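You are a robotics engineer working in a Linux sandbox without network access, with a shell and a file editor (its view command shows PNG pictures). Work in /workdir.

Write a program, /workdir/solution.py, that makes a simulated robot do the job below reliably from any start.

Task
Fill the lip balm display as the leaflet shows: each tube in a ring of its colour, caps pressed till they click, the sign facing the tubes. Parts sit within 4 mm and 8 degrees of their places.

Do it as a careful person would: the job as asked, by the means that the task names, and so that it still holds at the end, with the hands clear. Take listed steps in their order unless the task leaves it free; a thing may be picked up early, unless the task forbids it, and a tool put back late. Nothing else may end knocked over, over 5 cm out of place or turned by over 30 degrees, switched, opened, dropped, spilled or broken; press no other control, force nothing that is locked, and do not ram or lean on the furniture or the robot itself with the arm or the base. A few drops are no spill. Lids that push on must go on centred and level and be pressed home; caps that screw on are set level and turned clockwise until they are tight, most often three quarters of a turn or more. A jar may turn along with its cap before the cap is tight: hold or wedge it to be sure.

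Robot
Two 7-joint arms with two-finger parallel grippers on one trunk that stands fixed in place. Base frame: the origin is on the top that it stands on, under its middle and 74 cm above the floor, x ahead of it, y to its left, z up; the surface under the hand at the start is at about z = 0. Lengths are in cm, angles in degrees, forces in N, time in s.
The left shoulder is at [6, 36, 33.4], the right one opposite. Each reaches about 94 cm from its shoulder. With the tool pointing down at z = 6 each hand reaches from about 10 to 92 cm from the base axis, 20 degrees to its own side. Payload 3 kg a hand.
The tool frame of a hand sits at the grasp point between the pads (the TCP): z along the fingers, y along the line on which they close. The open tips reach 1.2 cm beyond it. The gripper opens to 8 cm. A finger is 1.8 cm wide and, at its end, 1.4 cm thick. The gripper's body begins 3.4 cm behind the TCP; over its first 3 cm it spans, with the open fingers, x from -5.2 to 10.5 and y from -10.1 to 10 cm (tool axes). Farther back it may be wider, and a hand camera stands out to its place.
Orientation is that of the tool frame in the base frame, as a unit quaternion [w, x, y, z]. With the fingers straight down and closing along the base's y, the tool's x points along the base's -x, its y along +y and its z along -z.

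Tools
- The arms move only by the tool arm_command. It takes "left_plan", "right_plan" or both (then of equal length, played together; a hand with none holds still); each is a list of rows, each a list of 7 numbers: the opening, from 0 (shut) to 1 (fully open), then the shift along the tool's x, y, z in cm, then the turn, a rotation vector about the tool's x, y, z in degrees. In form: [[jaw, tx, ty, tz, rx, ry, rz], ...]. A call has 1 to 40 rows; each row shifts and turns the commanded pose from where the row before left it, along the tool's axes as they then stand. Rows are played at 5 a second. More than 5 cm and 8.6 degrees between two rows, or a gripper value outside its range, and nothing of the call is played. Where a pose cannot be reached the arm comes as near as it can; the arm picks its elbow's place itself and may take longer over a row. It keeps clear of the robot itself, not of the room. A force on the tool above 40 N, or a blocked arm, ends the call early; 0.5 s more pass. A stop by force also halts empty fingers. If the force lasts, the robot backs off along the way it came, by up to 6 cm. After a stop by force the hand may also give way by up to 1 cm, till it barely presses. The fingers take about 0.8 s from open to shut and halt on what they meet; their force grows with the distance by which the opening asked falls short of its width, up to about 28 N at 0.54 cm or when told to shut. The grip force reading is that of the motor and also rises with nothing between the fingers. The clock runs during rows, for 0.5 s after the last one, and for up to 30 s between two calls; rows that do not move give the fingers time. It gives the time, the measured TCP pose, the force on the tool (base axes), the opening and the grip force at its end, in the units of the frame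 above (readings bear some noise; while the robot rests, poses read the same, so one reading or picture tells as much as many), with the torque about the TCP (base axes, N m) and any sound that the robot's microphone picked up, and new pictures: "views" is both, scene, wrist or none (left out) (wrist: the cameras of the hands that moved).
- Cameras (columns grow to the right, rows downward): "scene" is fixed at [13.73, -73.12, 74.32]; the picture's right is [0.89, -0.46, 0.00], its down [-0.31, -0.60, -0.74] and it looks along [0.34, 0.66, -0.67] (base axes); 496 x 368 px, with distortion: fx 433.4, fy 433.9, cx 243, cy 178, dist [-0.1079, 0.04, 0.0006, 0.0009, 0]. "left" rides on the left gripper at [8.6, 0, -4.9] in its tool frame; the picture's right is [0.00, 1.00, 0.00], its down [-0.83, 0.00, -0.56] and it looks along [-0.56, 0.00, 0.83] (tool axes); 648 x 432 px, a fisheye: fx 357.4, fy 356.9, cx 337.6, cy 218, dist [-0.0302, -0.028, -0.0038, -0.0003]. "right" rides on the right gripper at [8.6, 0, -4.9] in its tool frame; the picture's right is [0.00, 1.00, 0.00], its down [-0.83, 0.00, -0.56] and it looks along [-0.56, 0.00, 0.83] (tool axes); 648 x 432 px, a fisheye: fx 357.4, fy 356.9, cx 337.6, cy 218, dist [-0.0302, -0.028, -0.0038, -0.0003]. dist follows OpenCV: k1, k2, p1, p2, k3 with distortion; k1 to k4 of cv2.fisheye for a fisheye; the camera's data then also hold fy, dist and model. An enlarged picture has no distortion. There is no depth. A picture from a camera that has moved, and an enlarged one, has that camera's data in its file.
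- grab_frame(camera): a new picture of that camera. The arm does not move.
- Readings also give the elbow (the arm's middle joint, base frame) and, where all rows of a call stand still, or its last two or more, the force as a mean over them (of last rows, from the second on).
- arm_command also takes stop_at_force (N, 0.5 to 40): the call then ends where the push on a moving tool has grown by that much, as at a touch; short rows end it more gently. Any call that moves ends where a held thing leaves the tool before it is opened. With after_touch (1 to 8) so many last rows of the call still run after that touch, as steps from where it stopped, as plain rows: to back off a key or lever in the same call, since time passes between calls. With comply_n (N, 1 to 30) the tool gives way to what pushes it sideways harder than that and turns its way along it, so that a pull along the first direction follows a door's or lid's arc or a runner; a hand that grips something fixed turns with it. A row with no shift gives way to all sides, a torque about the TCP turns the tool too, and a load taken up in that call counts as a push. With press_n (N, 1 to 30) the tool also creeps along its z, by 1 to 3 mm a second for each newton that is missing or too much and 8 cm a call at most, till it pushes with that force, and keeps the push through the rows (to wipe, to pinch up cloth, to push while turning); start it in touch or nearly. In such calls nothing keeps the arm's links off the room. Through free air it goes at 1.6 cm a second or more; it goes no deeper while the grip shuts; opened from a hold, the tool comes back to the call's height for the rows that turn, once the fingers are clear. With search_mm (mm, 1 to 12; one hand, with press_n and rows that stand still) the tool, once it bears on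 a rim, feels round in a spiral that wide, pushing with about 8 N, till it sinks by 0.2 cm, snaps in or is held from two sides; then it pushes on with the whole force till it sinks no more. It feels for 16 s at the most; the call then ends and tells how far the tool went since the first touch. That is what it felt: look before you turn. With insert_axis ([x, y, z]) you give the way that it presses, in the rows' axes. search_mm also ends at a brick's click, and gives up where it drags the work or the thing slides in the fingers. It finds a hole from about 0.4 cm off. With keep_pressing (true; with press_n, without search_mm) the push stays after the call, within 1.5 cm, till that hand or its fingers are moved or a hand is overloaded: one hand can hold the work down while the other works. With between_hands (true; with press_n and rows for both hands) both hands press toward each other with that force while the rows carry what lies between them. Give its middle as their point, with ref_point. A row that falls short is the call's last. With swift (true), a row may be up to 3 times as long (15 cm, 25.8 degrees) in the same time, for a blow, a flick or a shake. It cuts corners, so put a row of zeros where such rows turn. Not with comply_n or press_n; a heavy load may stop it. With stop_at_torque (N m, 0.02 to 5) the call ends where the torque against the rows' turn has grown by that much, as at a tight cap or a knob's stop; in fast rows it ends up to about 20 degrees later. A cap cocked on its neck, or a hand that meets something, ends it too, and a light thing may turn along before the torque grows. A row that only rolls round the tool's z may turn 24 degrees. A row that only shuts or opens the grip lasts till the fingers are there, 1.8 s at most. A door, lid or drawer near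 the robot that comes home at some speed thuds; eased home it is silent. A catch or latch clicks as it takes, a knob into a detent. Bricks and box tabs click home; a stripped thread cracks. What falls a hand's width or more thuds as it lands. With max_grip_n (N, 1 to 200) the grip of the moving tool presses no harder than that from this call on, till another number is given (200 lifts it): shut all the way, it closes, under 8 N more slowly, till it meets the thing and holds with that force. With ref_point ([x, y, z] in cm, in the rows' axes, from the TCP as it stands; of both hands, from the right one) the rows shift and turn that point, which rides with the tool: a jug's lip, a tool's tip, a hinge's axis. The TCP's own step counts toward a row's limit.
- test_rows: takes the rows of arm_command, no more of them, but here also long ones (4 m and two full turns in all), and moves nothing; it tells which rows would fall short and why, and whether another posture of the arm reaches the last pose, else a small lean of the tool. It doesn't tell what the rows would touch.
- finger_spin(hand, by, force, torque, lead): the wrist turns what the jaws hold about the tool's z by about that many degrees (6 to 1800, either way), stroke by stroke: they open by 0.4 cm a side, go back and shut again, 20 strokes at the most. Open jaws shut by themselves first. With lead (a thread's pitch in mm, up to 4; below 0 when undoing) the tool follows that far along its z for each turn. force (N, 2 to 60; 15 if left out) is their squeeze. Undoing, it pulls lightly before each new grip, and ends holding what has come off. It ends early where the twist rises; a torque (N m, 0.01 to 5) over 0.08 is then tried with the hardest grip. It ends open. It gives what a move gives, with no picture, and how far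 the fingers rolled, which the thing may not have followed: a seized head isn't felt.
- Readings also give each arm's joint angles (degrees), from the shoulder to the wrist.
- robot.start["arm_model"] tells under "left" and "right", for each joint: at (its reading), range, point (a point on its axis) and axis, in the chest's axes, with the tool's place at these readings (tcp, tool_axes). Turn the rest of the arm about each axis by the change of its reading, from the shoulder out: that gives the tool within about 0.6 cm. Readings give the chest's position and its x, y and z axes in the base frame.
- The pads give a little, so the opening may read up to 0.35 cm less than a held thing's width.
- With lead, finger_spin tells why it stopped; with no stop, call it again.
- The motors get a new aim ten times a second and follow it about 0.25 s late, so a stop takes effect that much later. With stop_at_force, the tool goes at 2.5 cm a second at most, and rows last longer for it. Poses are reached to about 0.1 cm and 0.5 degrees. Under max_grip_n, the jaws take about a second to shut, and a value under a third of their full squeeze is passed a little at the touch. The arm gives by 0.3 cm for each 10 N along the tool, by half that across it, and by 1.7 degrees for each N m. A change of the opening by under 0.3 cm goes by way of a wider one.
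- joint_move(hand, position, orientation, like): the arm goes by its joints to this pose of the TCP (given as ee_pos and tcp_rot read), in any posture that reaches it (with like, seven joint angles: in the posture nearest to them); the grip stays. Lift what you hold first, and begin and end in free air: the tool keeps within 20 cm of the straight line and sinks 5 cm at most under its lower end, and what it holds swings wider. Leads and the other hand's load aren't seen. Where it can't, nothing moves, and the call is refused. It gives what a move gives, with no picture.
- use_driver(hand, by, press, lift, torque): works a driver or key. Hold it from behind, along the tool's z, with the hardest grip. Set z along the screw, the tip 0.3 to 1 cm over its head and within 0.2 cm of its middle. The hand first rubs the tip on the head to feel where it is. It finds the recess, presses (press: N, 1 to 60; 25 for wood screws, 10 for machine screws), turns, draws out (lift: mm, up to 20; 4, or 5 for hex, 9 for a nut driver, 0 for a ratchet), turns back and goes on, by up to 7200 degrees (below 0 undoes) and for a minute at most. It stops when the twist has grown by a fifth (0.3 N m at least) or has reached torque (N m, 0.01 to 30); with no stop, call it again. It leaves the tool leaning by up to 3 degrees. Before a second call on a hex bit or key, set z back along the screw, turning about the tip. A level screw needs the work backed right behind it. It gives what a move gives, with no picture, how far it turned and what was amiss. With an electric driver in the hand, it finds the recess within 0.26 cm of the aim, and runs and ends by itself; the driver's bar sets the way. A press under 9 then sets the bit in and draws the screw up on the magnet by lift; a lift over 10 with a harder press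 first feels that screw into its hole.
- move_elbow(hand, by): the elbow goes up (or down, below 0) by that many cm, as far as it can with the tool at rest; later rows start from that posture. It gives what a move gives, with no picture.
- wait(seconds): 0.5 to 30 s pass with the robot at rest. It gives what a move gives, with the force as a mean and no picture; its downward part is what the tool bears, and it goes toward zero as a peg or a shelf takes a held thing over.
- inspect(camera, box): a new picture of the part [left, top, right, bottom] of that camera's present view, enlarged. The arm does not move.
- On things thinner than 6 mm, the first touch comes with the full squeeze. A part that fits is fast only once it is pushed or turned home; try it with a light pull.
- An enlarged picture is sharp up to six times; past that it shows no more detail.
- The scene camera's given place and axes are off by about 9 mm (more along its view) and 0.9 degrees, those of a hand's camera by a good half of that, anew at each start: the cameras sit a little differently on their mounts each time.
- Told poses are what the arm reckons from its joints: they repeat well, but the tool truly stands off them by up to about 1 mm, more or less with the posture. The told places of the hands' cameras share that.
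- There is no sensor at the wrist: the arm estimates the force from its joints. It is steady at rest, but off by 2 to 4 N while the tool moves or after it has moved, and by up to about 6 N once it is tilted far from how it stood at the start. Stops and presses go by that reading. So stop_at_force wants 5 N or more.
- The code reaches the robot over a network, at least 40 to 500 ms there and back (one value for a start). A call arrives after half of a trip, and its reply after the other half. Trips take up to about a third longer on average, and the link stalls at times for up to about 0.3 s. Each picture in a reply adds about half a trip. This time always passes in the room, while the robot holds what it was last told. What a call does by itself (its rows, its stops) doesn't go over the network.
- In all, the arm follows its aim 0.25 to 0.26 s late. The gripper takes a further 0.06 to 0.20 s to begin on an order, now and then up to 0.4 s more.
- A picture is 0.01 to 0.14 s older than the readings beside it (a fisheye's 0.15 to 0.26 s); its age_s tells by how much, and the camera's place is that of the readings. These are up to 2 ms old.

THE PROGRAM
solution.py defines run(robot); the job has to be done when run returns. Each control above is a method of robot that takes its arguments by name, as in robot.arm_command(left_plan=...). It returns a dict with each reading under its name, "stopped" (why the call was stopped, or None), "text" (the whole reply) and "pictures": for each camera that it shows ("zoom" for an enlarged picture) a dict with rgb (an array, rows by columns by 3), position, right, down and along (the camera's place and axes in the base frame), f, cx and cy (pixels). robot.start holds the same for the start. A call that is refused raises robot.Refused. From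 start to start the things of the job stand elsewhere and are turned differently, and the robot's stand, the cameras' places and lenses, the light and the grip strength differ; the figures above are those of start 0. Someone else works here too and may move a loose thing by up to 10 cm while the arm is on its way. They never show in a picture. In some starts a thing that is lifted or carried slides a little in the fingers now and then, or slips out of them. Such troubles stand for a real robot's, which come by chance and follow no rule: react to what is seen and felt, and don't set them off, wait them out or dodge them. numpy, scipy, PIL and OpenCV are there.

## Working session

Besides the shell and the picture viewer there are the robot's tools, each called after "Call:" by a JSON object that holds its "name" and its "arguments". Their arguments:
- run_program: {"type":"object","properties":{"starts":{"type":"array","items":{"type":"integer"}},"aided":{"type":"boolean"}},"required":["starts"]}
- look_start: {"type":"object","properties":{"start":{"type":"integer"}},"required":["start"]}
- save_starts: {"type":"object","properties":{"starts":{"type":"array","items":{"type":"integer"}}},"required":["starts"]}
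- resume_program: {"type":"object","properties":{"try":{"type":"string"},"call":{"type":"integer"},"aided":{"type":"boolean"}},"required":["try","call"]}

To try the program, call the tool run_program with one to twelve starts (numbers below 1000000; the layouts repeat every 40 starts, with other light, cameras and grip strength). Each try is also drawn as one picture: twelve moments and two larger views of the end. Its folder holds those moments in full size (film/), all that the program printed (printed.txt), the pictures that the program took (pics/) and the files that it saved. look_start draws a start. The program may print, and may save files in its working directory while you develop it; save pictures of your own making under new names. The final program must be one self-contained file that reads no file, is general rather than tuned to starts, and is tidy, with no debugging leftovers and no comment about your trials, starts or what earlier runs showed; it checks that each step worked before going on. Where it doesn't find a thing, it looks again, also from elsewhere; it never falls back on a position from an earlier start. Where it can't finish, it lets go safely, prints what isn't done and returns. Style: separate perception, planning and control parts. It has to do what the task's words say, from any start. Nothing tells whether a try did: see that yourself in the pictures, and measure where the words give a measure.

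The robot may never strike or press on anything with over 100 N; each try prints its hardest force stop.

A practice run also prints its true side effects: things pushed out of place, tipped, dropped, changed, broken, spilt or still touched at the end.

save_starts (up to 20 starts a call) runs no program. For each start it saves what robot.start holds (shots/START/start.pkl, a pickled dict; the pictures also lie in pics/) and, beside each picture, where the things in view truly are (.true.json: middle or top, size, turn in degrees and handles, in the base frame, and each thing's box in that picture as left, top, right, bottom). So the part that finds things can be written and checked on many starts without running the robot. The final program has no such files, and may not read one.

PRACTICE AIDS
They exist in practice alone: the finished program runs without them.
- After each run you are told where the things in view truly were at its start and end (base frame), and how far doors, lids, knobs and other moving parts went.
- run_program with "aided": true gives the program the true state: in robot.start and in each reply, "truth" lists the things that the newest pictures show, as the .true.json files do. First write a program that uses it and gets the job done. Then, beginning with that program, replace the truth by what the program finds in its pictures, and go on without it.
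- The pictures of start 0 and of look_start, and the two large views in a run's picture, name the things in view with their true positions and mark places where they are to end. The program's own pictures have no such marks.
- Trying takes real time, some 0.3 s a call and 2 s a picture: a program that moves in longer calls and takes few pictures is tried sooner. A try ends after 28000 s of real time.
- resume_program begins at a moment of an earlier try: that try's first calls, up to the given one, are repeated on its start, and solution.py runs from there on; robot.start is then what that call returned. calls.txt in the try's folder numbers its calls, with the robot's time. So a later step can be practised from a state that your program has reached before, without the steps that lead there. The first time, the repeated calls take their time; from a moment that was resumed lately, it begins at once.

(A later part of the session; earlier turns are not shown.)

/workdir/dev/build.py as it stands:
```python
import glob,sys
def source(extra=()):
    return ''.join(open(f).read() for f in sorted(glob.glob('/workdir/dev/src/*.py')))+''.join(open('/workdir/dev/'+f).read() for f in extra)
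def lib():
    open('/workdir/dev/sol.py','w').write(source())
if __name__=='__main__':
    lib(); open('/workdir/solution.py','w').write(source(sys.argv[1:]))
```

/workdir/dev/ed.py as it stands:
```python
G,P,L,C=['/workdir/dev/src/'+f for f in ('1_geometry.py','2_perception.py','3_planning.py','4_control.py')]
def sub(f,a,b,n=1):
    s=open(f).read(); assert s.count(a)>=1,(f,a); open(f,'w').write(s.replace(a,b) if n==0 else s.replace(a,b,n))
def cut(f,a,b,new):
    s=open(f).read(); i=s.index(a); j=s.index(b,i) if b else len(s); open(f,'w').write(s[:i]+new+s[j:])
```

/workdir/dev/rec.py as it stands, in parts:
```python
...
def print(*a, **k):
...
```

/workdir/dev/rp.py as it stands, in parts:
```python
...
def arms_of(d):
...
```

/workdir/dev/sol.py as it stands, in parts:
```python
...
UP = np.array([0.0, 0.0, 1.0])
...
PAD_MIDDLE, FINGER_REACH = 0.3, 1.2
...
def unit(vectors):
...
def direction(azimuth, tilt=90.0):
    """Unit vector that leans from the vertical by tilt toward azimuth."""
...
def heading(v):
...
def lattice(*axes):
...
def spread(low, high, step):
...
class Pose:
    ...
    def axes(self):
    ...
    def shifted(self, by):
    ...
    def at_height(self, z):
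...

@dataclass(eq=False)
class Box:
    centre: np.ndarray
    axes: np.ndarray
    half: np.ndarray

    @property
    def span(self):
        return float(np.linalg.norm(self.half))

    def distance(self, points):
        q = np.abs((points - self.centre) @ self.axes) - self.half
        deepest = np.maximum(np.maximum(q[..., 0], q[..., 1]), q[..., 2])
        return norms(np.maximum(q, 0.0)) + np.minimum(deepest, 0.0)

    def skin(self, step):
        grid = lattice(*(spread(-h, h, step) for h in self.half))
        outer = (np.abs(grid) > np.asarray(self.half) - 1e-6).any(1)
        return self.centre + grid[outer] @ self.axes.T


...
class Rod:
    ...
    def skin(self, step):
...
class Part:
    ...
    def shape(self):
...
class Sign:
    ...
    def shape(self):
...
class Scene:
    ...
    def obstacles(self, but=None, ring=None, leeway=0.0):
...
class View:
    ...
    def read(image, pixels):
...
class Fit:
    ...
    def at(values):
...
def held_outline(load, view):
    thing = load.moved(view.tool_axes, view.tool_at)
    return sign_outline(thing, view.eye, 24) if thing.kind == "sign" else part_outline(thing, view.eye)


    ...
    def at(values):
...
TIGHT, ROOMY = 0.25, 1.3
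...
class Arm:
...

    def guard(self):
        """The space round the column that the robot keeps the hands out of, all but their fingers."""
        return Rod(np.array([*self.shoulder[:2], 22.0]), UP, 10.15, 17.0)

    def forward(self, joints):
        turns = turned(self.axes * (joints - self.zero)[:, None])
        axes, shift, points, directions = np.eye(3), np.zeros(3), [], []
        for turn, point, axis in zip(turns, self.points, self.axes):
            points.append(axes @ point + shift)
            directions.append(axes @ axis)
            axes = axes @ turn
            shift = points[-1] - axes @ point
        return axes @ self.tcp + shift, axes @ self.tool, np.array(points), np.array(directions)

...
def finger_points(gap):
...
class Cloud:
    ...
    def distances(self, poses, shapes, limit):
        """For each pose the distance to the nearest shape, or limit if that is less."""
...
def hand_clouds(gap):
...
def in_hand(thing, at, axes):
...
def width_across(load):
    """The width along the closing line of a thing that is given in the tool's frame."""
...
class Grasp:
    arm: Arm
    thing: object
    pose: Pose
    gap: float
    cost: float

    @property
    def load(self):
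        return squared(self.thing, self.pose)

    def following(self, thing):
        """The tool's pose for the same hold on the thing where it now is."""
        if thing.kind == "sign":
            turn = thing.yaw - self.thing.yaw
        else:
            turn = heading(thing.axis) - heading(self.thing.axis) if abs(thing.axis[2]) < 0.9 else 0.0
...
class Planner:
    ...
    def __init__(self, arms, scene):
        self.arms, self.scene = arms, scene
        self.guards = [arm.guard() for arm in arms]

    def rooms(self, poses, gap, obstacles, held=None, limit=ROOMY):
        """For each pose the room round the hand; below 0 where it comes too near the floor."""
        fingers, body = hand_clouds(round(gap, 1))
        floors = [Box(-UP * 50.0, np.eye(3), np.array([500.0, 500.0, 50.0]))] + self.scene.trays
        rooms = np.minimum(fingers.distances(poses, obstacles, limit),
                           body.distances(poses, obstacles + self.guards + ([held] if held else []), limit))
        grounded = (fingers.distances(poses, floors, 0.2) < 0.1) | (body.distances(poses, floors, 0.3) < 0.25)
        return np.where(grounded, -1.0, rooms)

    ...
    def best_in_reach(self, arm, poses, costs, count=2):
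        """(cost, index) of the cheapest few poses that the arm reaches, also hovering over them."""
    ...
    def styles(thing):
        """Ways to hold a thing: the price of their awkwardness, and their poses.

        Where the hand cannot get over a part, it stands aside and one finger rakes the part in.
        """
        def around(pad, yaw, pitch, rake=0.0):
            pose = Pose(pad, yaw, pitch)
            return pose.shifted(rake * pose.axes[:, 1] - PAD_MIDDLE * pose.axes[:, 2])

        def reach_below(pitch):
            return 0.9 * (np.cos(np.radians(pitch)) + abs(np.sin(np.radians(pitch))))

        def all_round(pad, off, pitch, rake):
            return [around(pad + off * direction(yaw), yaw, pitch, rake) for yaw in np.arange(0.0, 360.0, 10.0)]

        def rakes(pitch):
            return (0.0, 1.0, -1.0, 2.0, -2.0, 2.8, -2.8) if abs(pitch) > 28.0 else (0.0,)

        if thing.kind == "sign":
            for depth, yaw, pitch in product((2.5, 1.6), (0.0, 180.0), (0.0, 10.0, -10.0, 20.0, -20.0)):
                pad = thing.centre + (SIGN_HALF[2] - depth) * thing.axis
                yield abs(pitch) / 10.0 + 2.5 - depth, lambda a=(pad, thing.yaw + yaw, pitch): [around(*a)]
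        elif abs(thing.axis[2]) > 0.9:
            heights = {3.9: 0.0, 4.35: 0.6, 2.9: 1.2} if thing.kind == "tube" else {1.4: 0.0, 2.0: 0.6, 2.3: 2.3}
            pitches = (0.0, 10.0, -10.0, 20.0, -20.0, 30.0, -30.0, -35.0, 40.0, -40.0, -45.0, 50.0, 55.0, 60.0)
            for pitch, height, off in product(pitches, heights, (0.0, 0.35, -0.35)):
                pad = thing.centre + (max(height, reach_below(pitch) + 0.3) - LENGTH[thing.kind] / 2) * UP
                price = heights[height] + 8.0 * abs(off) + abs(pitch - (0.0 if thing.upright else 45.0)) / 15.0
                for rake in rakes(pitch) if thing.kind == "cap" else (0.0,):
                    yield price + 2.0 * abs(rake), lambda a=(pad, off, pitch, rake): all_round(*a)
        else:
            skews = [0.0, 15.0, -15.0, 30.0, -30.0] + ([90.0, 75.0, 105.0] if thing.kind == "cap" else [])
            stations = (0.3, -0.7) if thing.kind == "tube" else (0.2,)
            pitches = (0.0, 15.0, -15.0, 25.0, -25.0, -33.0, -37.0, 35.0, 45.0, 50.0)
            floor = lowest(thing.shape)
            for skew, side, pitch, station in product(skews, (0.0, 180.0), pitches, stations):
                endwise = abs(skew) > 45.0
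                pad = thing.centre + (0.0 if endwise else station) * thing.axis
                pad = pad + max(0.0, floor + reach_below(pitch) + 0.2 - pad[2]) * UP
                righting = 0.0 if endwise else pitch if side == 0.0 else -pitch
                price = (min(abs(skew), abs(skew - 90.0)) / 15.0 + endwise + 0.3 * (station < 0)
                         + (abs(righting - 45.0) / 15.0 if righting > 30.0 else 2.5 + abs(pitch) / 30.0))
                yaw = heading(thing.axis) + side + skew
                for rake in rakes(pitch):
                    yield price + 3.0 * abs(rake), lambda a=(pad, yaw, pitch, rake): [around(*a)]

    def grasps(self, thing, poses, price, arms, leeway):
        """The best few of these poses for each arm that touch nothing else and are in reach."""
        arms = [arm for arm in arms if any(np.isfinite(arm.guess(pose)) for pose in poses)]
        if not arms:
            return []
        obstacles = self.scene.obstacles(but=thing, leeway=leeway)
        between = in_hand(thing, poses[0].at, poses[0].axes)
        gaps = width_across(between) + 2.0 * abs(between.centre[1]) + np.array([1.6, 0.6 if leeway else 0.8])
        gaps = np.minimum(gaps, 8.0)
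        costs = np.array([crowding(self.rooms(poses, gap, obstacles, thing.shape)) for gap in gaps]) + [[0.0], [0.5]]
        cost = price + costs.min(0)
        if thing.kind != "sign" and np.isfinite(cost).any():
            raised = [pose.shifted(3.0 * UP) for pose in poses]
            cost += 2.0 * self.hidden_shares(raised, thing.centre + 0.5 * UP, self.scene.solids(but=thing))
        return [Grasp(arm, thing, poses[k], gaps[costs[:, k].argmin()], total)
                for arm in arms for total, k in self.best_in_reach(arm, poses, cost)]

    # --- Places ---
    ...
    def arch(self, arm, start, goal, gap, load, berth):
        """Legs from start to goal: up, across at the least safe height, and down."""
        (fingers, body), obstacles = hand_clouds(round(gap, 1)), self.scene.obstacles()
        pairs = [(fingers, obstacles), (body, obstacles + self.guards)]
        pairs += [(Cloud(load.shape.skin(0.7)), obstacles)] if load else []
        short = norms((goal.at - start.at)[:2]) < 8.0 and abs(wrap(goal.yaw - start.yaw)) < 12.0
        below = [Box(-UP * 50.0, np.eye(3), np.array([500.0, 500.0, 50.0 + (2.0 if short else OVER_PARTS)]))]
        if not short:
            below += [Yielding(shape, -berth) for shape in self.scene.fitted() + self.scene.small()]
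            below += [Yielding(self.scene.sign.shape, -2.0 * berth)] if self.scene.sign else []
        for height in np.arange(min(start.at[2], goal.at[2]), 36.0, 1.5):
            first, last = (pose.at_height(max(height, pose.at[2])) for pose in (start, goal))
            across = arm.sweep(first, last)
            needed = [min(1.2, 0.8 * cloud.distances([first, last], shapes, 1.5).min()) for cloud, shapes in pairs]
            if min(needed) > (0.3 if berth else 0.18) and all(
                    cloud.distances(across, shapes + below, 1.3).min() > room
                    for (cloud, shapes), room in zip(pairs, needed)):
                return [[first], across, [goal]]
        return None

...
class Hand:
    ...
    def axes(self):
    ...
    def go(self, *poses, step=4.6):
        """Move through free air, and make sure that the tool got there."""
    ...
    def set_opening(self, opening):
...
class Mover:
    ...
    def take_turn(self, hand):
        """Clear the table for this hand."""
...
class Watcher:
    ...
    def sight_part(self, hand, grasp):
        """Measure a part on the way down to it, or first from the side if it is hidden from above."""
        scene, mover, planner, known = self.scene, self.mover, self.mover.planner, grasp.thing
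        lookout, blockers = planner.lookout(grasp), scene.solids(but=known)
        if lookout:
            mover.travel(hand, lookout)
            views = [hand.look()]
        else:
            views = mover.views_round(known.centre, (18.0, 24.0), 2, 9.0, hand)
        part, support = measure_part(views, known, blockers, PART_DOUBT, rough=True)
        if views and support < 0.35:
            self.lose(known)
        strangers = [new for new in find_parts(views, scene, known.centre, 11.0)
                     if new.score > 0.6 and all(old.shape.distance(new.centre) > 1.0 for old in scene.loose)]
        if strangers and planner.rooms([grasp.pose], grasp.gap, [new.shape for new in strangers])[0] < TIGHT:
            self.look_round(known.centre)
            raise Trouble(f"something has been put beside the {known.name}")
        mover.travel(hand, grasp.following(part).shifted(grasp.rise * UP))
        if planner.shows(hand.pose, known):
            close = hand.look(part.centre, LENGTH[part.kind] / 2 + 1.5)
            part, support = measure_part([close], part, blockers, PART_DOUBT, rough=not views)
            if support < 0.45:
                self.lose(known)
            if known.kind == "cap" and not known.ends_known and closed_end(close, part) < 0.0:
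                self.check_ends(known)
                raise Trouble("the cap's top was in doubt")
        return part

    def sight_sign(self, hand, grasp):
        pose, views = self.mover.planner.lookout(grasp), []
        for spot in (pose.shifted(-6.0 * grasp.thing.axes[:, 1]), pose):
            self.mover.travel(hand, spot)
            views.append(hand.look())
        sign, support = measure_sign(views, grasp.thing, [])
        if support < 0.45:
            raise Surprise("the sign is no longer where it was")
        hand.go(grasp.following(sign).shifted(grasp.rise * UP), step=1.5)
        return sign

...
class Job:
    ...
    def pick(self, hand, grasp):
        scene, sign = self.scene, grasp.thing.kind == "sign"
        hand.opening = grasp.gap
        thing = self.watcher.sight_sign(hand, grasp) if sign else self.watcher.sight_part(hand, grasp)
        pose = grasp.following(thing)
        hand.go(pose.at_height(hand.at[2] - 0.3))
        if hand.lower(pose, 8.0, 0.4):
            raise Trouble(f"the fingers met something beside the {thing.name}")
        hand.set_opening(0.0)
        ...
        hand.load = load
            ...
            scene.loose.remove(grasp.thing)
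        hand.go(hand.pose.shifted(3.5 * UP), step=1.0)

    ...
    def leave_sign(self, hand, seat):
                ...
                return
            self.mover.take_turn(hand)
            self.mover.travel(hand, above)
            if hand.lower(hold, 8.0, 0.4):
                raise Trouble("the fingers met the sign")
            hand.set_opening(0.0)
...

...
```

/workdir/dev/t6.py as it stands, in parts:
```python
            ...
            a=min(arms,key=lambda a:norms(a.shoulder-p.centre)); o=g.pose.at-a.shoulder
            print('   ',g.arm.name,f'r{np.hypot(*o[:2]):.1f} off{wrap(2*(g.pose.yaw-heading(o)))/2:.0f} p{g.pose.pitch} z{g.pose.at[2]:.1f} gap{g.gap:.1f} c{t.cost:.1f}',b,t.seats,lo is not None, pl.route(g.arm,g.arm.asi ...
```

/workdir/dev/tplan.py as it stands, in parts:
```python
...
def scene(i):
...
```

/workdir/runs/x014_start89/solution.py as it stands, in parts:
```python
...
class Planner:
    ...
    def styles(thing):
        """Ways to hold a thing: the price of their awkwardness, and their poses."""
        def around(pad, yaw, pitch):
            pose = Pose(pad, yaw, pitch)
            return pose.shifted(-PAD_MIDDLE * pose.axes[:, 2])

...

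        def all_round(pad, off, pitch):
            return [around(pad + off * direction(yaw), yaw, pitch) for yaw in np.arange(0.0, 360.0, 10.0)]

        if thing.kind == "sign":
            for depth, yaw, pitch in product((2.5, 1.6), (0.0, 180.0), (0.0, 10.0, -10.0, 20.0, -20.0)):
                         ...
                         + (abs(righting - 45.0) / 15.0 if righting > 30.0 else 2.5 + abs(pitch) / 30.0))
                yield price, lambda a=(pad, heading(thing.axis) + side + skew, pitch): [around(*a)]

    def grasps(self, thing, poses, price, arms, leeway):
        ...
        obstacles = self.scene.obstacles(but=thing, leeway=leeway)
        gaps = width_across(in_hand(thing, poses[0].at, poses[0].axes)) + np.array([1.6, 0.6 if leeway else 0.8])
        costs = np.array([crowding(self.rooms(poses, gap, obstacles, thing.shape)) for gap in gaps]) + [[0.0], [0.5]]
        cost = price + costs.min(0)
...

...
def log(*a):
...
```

```bash
cat /workdir/runs/019_start133/probe.txt
```

```text
l 0 p 55 off 0 open 3.0 12.0 11.6 11.2 11.2 11.2 11.2 <9
l 0 p 55 off 0 open 8.0 12.0 11.6 11.2 11.2 11.2 11.2 <9
l 0 p 55 off -40 open 3.0 13.4 14.8 14.8 14.8 14.8 14.8 10.9J
l 0 p 55 off -40 open 8.0 13.4 14.8 14.8 14.8 14.8 14.8 10.9J
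l 0 p 55 off 40 open 3.0 13.2 14.5 14.5 14.5 14.5 14.5 10.8J
l 0 p 55 off 40 open 8.0 13.2 14.5 14.5 14.5 14.5 14.5 10.8J
l 0 p -33 off 20 open 3.0 12.9J 13.9J 14.5J 15.0J 15.2J 15.2J 14.3J
l 0 p -33 off 20 open 8.0 12.9J 13.9J 14.5J 15.0J 15.2J 15.2J 14.3J
r 50 p 55 off 0 open 3.0 11.5 11.4 10.9 10.9 11.0 11.0 9.9O
r 50 p 55 off 0 open 8.0 11.5 11.4 10.9 10.9 11.0 11.0 9.9O
r 50 p 55 off -40 open 3.0 12.7 14.3 14.3 14.3 14.3 14.3 10.6O
r 50 p 55 off -40 open 8.0 12.7 14.3 14.3 14.3 14.3 14.3 10.6O
r 50 p 55 off 40 open 3.0 12.2 13.9 14.0 14.0 14.0 14.0 10.4O
r 50 p 55 off 40 open 8.0 12.2 13.9 14.0 14.0 14.0 14.0 10.4O
r 50 p -33 off 20 open 3.0 12.2 12.2O 13.4O 12.6 12.0 12.0 9.7O
r 50 p -33 off 20 open 8.0 12.2 12.2O 13.4O 12.6 12.0 12.0 9.7O
r 110 p 55 off 0 open 3.0 11.5 11.5 11.0 11.0 11.0 11.0 14.2O
r 110 p 55 off 0 open 8.0 11.5 11.5 11.0 11.0 11.0 11.0 14.2O
r 110 p 55 off -40 open 3.0 12.7 14.3 14.3 14.3 14.4 14.4 14.8O
r 110 p 55 off -40 open 8.0 12.7 14.3 14.3 14.3 14.4 14.4 14.8O
r 110 p 55 off 40 open 3.0 12.0 14.0 14.0 14.0 14.0 14.1 14.5O
r 110 p 55 off 40 open 8.0 12.0 14.0 14.0 14.0 14.0 14.1 14.5O
r 110 p -33 off 20 open 3.0 12.7O 12.6 12.7 12.7 12.0O 12.0O 11.2O
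r 110 p -33 off 20 open 8.0 12.7O 12.6 12.7 12.7 12.0O 12.0O 11.2O
```

```bash
cd /workdir/dev; cat > tmp1.py <<'E'
from rp import *
E=np.vstack([lattice([9.6],spread(-10.2,10.2,1.),[-4.9]),lattice([-5.2],spread(-10.2,10.2,1.),[-4.6]),lattice(spread(-5.2,9.6,1.),[-10.2,10.2],[-4.8])])
out=[]
for d in sorted(glob.glob('/workdir/runs/01[458]_*')):
    arms=arms_of(d.split('/')[-1])
    for m in re.finditer(r'#(\d+) t\d+ arm ([lr]) .*?\[([-\d., ]+)\] F .* q \[(.*?)\](.*)',open(d+'/log.txt').read()):
        a=arms[m.group(2)=='r']; at=np.array(eval(m.group(3)))
        if min(np.hypot(*(at-b.shoulder)[:2]) for b in arms)>30: continue
        _,ax,_,_=a.forward(np.array(eval(m.group(4)),float)); P=at+E@ax.T
        for b in arms:
            r=np.hypot(*(P-b.shoulder)[:,:2].T); k=r.argmin()
            if r[k]<11.5: out.append((round(float(r[k]),1),round(float(P[k,2])),E[k].round().tolist(),d[-3:],m.group(1),round(float(np.degrees(np.arcsin(ax[2,0])))),'LIM' if 'body' in m.group(5) else ''))
seen=set()
for o in sorted(out):
    key=(o[3],int(o[4])//12,o[6],o[1]//4)
    if key not in seen and len(seen)<26: seen.add(key); print(*o)
E
python tmp1.py
```

```text
7.4 17 [-5.0, -10.0, -5.0] 105 104 -20 
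7.4 17 [-5.0, 10.0, -5.0] 124 365 -14 
7.5 17 [-5.0, -10.0, -5.0] t83 275 -10 
7.7 16 [-5.0, 10.0, -5.0] 127 488 -9 
7.8 10 [-5.0, 10.0, -5.0] 127 491 -10 
7.8 13 [-5.0, -10.0, -5.0] 105 321 -10 
7.9 9 [-5.0, -10.0, -5.0] 105 319 -10 
7.9 11 [-5.0, 10.0, -5.0] 127 496 -9 
7.9 15 [-5.0, 10.0, -5.0] 127 498 -10 
7.9 17 [-5.0, 10.0, -5.0] t84 559 -15 
8.0 7 [-5.0, 10.0, -5.0] 127 494 -10 
8.0 14 [-5.0, 10.0, -5.0] 127 489 -11 
8.0 17 [-5.0, 10.0, -5.0] t84 470 -16 
8.0 18 [-5.0, -10.0, -5.0] 105 323 -10 
8.2 7 [-5.0, 10.0, -5.0] 144 244 -11 
8.2 10 [-5.0, 10.0, -5.0] 144 243 -11 
8.2 18 [-5.0, 10.0, -5.0] 144 238 -11 
8.2 18 [-5.0, 10.0, -5.0] 144 248 -10 
8.2 21 [-5.0, 10.0, -5.0] 126 389 -20 
8.3 12 [-5.0, 10.0, -5.0] 126 392 -20 
8.3 15 [-5.0, 10.0, -5.0] 144 239 -11 
8.4 11 [-5.0, 10.0, -5.0] 126 393 -20 
8.4 12 [10.0, -7.0, -5.0] 124 387 50 
8.4 16 [-5.0, 10.0, -5.0] 126 396 -21 
8.4 16 [10.0, -7.0, -5.0] 124 389 50 
8.4 19 [10.0, -7.0, -5.0] 124 381 50 
```

```bash
cd /workdir/dev; cat > e8.py <<'E'
from ed import *
cut(L,"    def guard(self):","    def forward",'''    def guard(self):
        """The space round the column that the robot keeps the hands out of."""
        x, y, _ = self.shoulder
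        return [Rod(np.array([x, y, 21.2]), UP, 10.15, 17.8), Rod(np.array([x, y, 2.0]), UP, 9.2, 2.0)]

''')
sub(L,'''        self.guards = [arm.guard() for arm in arms]
''','''        self.guards = [shape for arm in arms for shape in arm.guard()]
''')
sub(L,'''        rooms = np.minimum(fingers.distances(poses, obstacles, limit),
                           body.distances(poses, obstacles + self.guards + ([held] if held else []), limit))''','''        rooms = np.minimum(fingers.distances(poses, obstacles + self.guards, limit),
                           body.distances(poses, obstacles + self.guards + ([held] if held else []), limit))''')
sub(L,"pairs = [(fingers, obstacles), (body, obstacles + self.guards)]","pairs = [(cloud, obstacles + self.guards) for cloud in clouds]")
sub(L,"(fingers, body), obstacles = hand_clouds(round(gap, 1)), self.scene.obstacles()","clouds, obstacles = hand_clouds(round(gap, 1)), self.scene.obstacles()")
sub(L,'''their poses.

        Where the hand cannot get over a part, it stands aside and one finger rakes the part in.
        """
        def around(pad, yaw, pitch, rake=0.0):''','''their poses."""
        def around(pad, yaw, pitch):''')
sub(L,"rake * pose.axes[:, 1] - PAD_MIDDLE","-PAD_MIDDLE")
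cut(L,"        def all_round","        if thing.kind == \"sign\"",'''        def all_round(pad, off, pitch):
            return [around(pad + off * direction(yaw), yaw, pitch) for yaw in np.arange(0.0, 360.0, 10.0)]

''')
sub(L,'''                for rake in rakes(pitch) if thing.kind == "cap" else (0.0,):
                    yield price + 2.0 * abs(rake), lambda a=(pad, off, pitch, rake): all_round(*a)
''','''                yield price, lambda a=(pad, off, pitch): all_round(*a)
''')
sub(L,'''                yaw = heading(thing.axis) + side + skew
                for rake in rakes(pitch):
                    yield price + 3.0 * abs(rake), lambda a=(pad, yaw, pitch, rake): [around(*a)]
''','''                yield price, lambda a=(pad, heading(thing.axis) + side + skew, pitch): [around(*a)]
''')
cut(L,"        between = in_hand","        costs = np.array","        gaps = width_across(in_hand(thing, poses[0].at, poses[0].axes)) + np.array([1.6, 0.6 if leeway else 0.8])\n")
sub(L,"{1.4: 0.0, 2.0: 0.6, 2.3: 2.3}","{1.4: 0.0, 2.0: 0.6, 2.3: 2.3, 2.6: 4.0}")
sub(L,"-45.0, 50.0, 55.0, 60.0)","-45.0, 50.0, 55.0, 58.0, 60.0)")
sub(L,'''        return [Grasp(arm, thing, poses[k], gaps[costs[:, k].argmin()], total)
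                for arm in arms for total, k in self.best_in_reach(arm, poses, cost)]
''','''        grasps = [Grasp(arm, thing, poses[k], gaps[costs[:, k].argmin()], total)
                  for arm in arms for total, k in self.best_in_reach(arm, poses, cost)]
        return [grasp for grasp in grasps if self.find_entry(grasp, obstacles)]

    def find_entry(self, grasp, obstacles):
        """Have a grasp come straight down, or on a slant where a column is too near. Tells whether it can."""
        thing, pose = grasp.thing, grasp.pose
        tips = (pose.at + finger_points(round(grasp.gap, 1)) @ pose.axes.T)[:, 2].min()
        rise = thing.shape.skin(1.0)[:, 2].max() - tips + 0.8
        for slant in (0.0, 2.0, 3.5):
            grasp.entry = rise * UP + slant * np.sign(pose.pitch) * direction(pose.yaw)
            way = [pose.shifted(share * grasp.entry) for share in (0.33, 0.67, 1.0)]
            if (self.rooms(way[-1:], grasp.gap, [])[0] > (0.6 if slant < 3.0 else TIGHT)
                    and (not slant or self.rooms(way, grasp.gap, obstacles).min() > TIGHT)):
                return True
        return False
''')
sub(L,'''    gap: float
    cost: float

''','''    gap: float
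    cost: float
    entry: np.ndarray = None

''')
cut(L,'''    @property
    def above(self):''','''

@dataclass(eq=False)
class Transfer''','''    @property
    def above(self):
        """Where the last stretch begins, with the fingers clear of the thing."""
        return self.pose.shifted(self.entry)
''')
sub(C,"grasp.following(part).shifted(grasp.rise * UP)","grasp.following(part).shifted(grasp.entry)")
sub(C,"grasp.following(sign).shifted(grasp.rise * UP)","grasp.following(sign).shifted(grasp.entry)")
sub(C,"hand.go(pose.at_height(hand.at[2] - 0.3))","hand.go(pose.shifted(grasp.entry - 0.3 * unit(grasp.entry)))")
sub(C,"hand.go(hand.pose.shifted(3.5 * UP), step=1.0)","hand.go(hand.pose.shifted(grasp.entry * [1, 1, 0] + 3.5 * UP), step=1.0)")
sub(C,'''                self.mover.take_turn(hand)
                visit = [''','''                self.mover.take_turn(hand)
                if hand.gap > grasp.gap + 1.0:
                    hand.set_opening(grasp.gap)
                visit = [''')
E
python e8.py; sed -i 's/b,t.seats,lo/b,g.entry,t.seats,lo/' t5.py t6.py; export OMP_NUM_THREADS=1; python t6.py > a.txt & python t5.py 4 10 13 17 19 38 > b.txt; wait; cat a.txt b.txt | grep -v "^\[" | cut -c1-130
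```

```text
015_start133 white cap [15.96 31.25  1.05] 15s 4
    left r11.7 off-4 p58.0 z2.8 gap3.2 c13.5 [-1.13  0.    1.42] [ 1.73 -1.    1.54] False False True True
    left r11.6 off-14 p58.0 z2.8 gap3.2 c13.9 [-1.13  0.    1.42] [ 1.53 -1.29  1.54] False False True True
    right r11.7 off-4 p58.0 z2.8 gap3.2 c14.0 [-1.13  0.    1.42] [ 1.73 -1.    1.54] False False True True
    right r11.6 off-14 p58.0 z2.8 gap3.2 c14.5 [-1.13  0.    1.42] [ 1.53 -1.29  1.54] False False True True
015_start130 white cap [17.85 36.25  1.05] 6s 2
    left r12.4 off-30 p58.0 z2.8 gap3.2 c13.9 [-1.13  0.    1.42] [ 1.73 -1.    1.54] False False True True
    right r12.4 off-30 p58.0 z2.8 gap3.2 c14.4 [-1.13  0.    1.42] [ 1.73 -1.    1.54] False False True True
4 white cap [18.6 32.6  0.8] r13.1 1s 2
    left r13.3 off-29 p50.0 z1.6 gap3.7 c8.5 [-0.5  0.   0.7] [ 1.4 -1.4  2.2] False False True True
    right r13.3 off-29 p50.0 z1.6 gap3.7 c9.4 [-0.5  0.   0.7] [ 1.4 -1.4  2.2] False False True True
10 white cap [18.  36.2  1.1] r12.0 7s 2
    left r12.5 off-30 p55.0 z2.5 gap3.2 c11.9 [-0.8  0.   1.3] [ 1.7 -1.   1.9] False False True True
    right r12.5 off-30 p55.0 z2.5 gap3.2 c12.4 [-0.8  0.   1.3] [ 1.7 -1.   1.9] False False True True
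13 white cap [16.  31.3  1.1] r11.1 18s 2
    left r11.7 off-5 p58.0 z2.8 gap3.2 c13.5 [-1.1  0.   1.4] [ 1.7 -1.   1.5] False False True True
    right r11.7 off-5 p58.0 z2.8 gap3.2 c13.9 [-1.1  0.   1.4] [ 1.7 -1.   1.5] False False True True
17 white cap [17.1 32.6  1.1] r11.6 17s 0
19 white cap [18.6 37.9  1.1] r12.7 2s 3
    left r12.9 off41 p55.0 z2.2 gap3.2 c6.9 [-0.8 -0.   0.8] [1.3 1.5 2.2] False False True True
    left r13.0 off-8 p50.0 z2.2 gap3.2 c7.3 [-0.7  0.   0.9] [2.  0.  2.2] False False True True
    left r13.0 off31 p55.0 z2.2 gap3.2 c7.6 [-0.8 -0.   0.8] [1.5 1.3 2.2] False False True True
38 purple tube [ 16.7 -30.5   3. ] r12.0 2s 3
    left r12.2 off-7 p-45.0 z4.6 gap3.2 c7.4 [1.  0.  1.3] [1.9 0.7 3.7] False False True True
    left r12.2 off-7 p-40.0 z4.6 gap3.2 c7.4 [0.9 0.  1.3] [1.9 0.7 3.7] False False True True
    left r12.2 off-27 p-40.0 z3.1 gap2.4 c8.9 [-0.1  0.   0.2] [ 2.  -0.   5.2] False False True True
38 white cap [20.7 34.5  1.1] r14.8 3s 3
    right r15.0 off6 p40.0 z2.6 gap3.2 c9.2 [-0.8  0.   1.3] [2.  0.  1.9] False False True True
    right r14.9 off16 p-35.0 z2.6 gap3.2 c9.9 [0.7 0.  1.3] [0.  0.  1.9] False True True True
    right r15.0 off16 p40.0 z2.6 gap3.2 c10.3 [-0.8  0.   1.3] [2.  0.3 1.9] False False True True
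```

```bash
cd /workdir/dev; ./lg 018_start164 560 594 170 | grep -v "measure_block\|height_in\|measure_part .*tube" | tail -22
```

```text
  #573 p149 [219, 130, 453, 364]
    measure_part white cap [42.08 21.12  6.8 ] d [0.   0.03 0.03] sup 0.86 err [ 0.08  0.12 -0.1 ] yaw -172.0 tilt 0
    measure_part white cap [42.08 21.12  7.2 ] d [ 0.01  0.02 -0.02] sup 0.46 err [0.08 0.12 0.3 ] yaw -172.0 tilt 0
attempt @573 cap 6
check_ends @573
look_round @573
  #576 p150 
  #581 p151 
  #584 p152 
    find_parts wL(18.7,32.8)0.77 wL(7.4,27.7)0.56
PRINT the white cap is no longer as it was seen
attempt @584 cap 6
check_ends @584
look_round @584
  #587 p153 
  #590 p154 
  #593 p155 
    find_parts wL(18.7,32.7)0.81 wL(7.4,27.8)0.51
PRINT the white cap is no longer as it was seen
attempt @593 cap 6
check_ends @593
look_round @593
```

```bash
cd /workdir/dev; ls; wc -l src/*.py; ls /workdir/runs | tail -15
```

```text
a.txt
b.txt
ba.py
base.py
build.py
cal_c.npy
cal_cz.npy
cam.py
e1.py
e2.py
e3.py
e4.py
e5.py
e6.py
e7.py
e8.py
ed.py
lay0.png
lay1.png
lg
m0.png
m1.png
meas.py
meas2.py
plan0.pkl
plan20.pkl
plan9.pkl
plot.py
rec.py
rp.py
sheet.py
sol.py
src
stat.py
t.py
t1.py
t2.py
t3.py
t4.py
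t5.py
t6.py
t89.py
tcal.py
tdiag.py
thol.py
tlean.py
tload.py
tlook.py
tmp1.py
tplan.py
truth.py
tseat.py
tsign.py
tstock.py
tsurvey.py
v.png
v2.png
x1.py
x2.py
    16 src/0_head.py
   403 src/1_geometry.py
   642 src/2_perception.py
   570 src/3_planning.py
   715 src/4_control.py
  2346 total
015_start133
015_start144
016_start133
017_start133
018_start164
018_start170
018_start172
018_start173
018_start177
018_start179
018_start180
018_start187
018_start193
018_start198
019_start133
```

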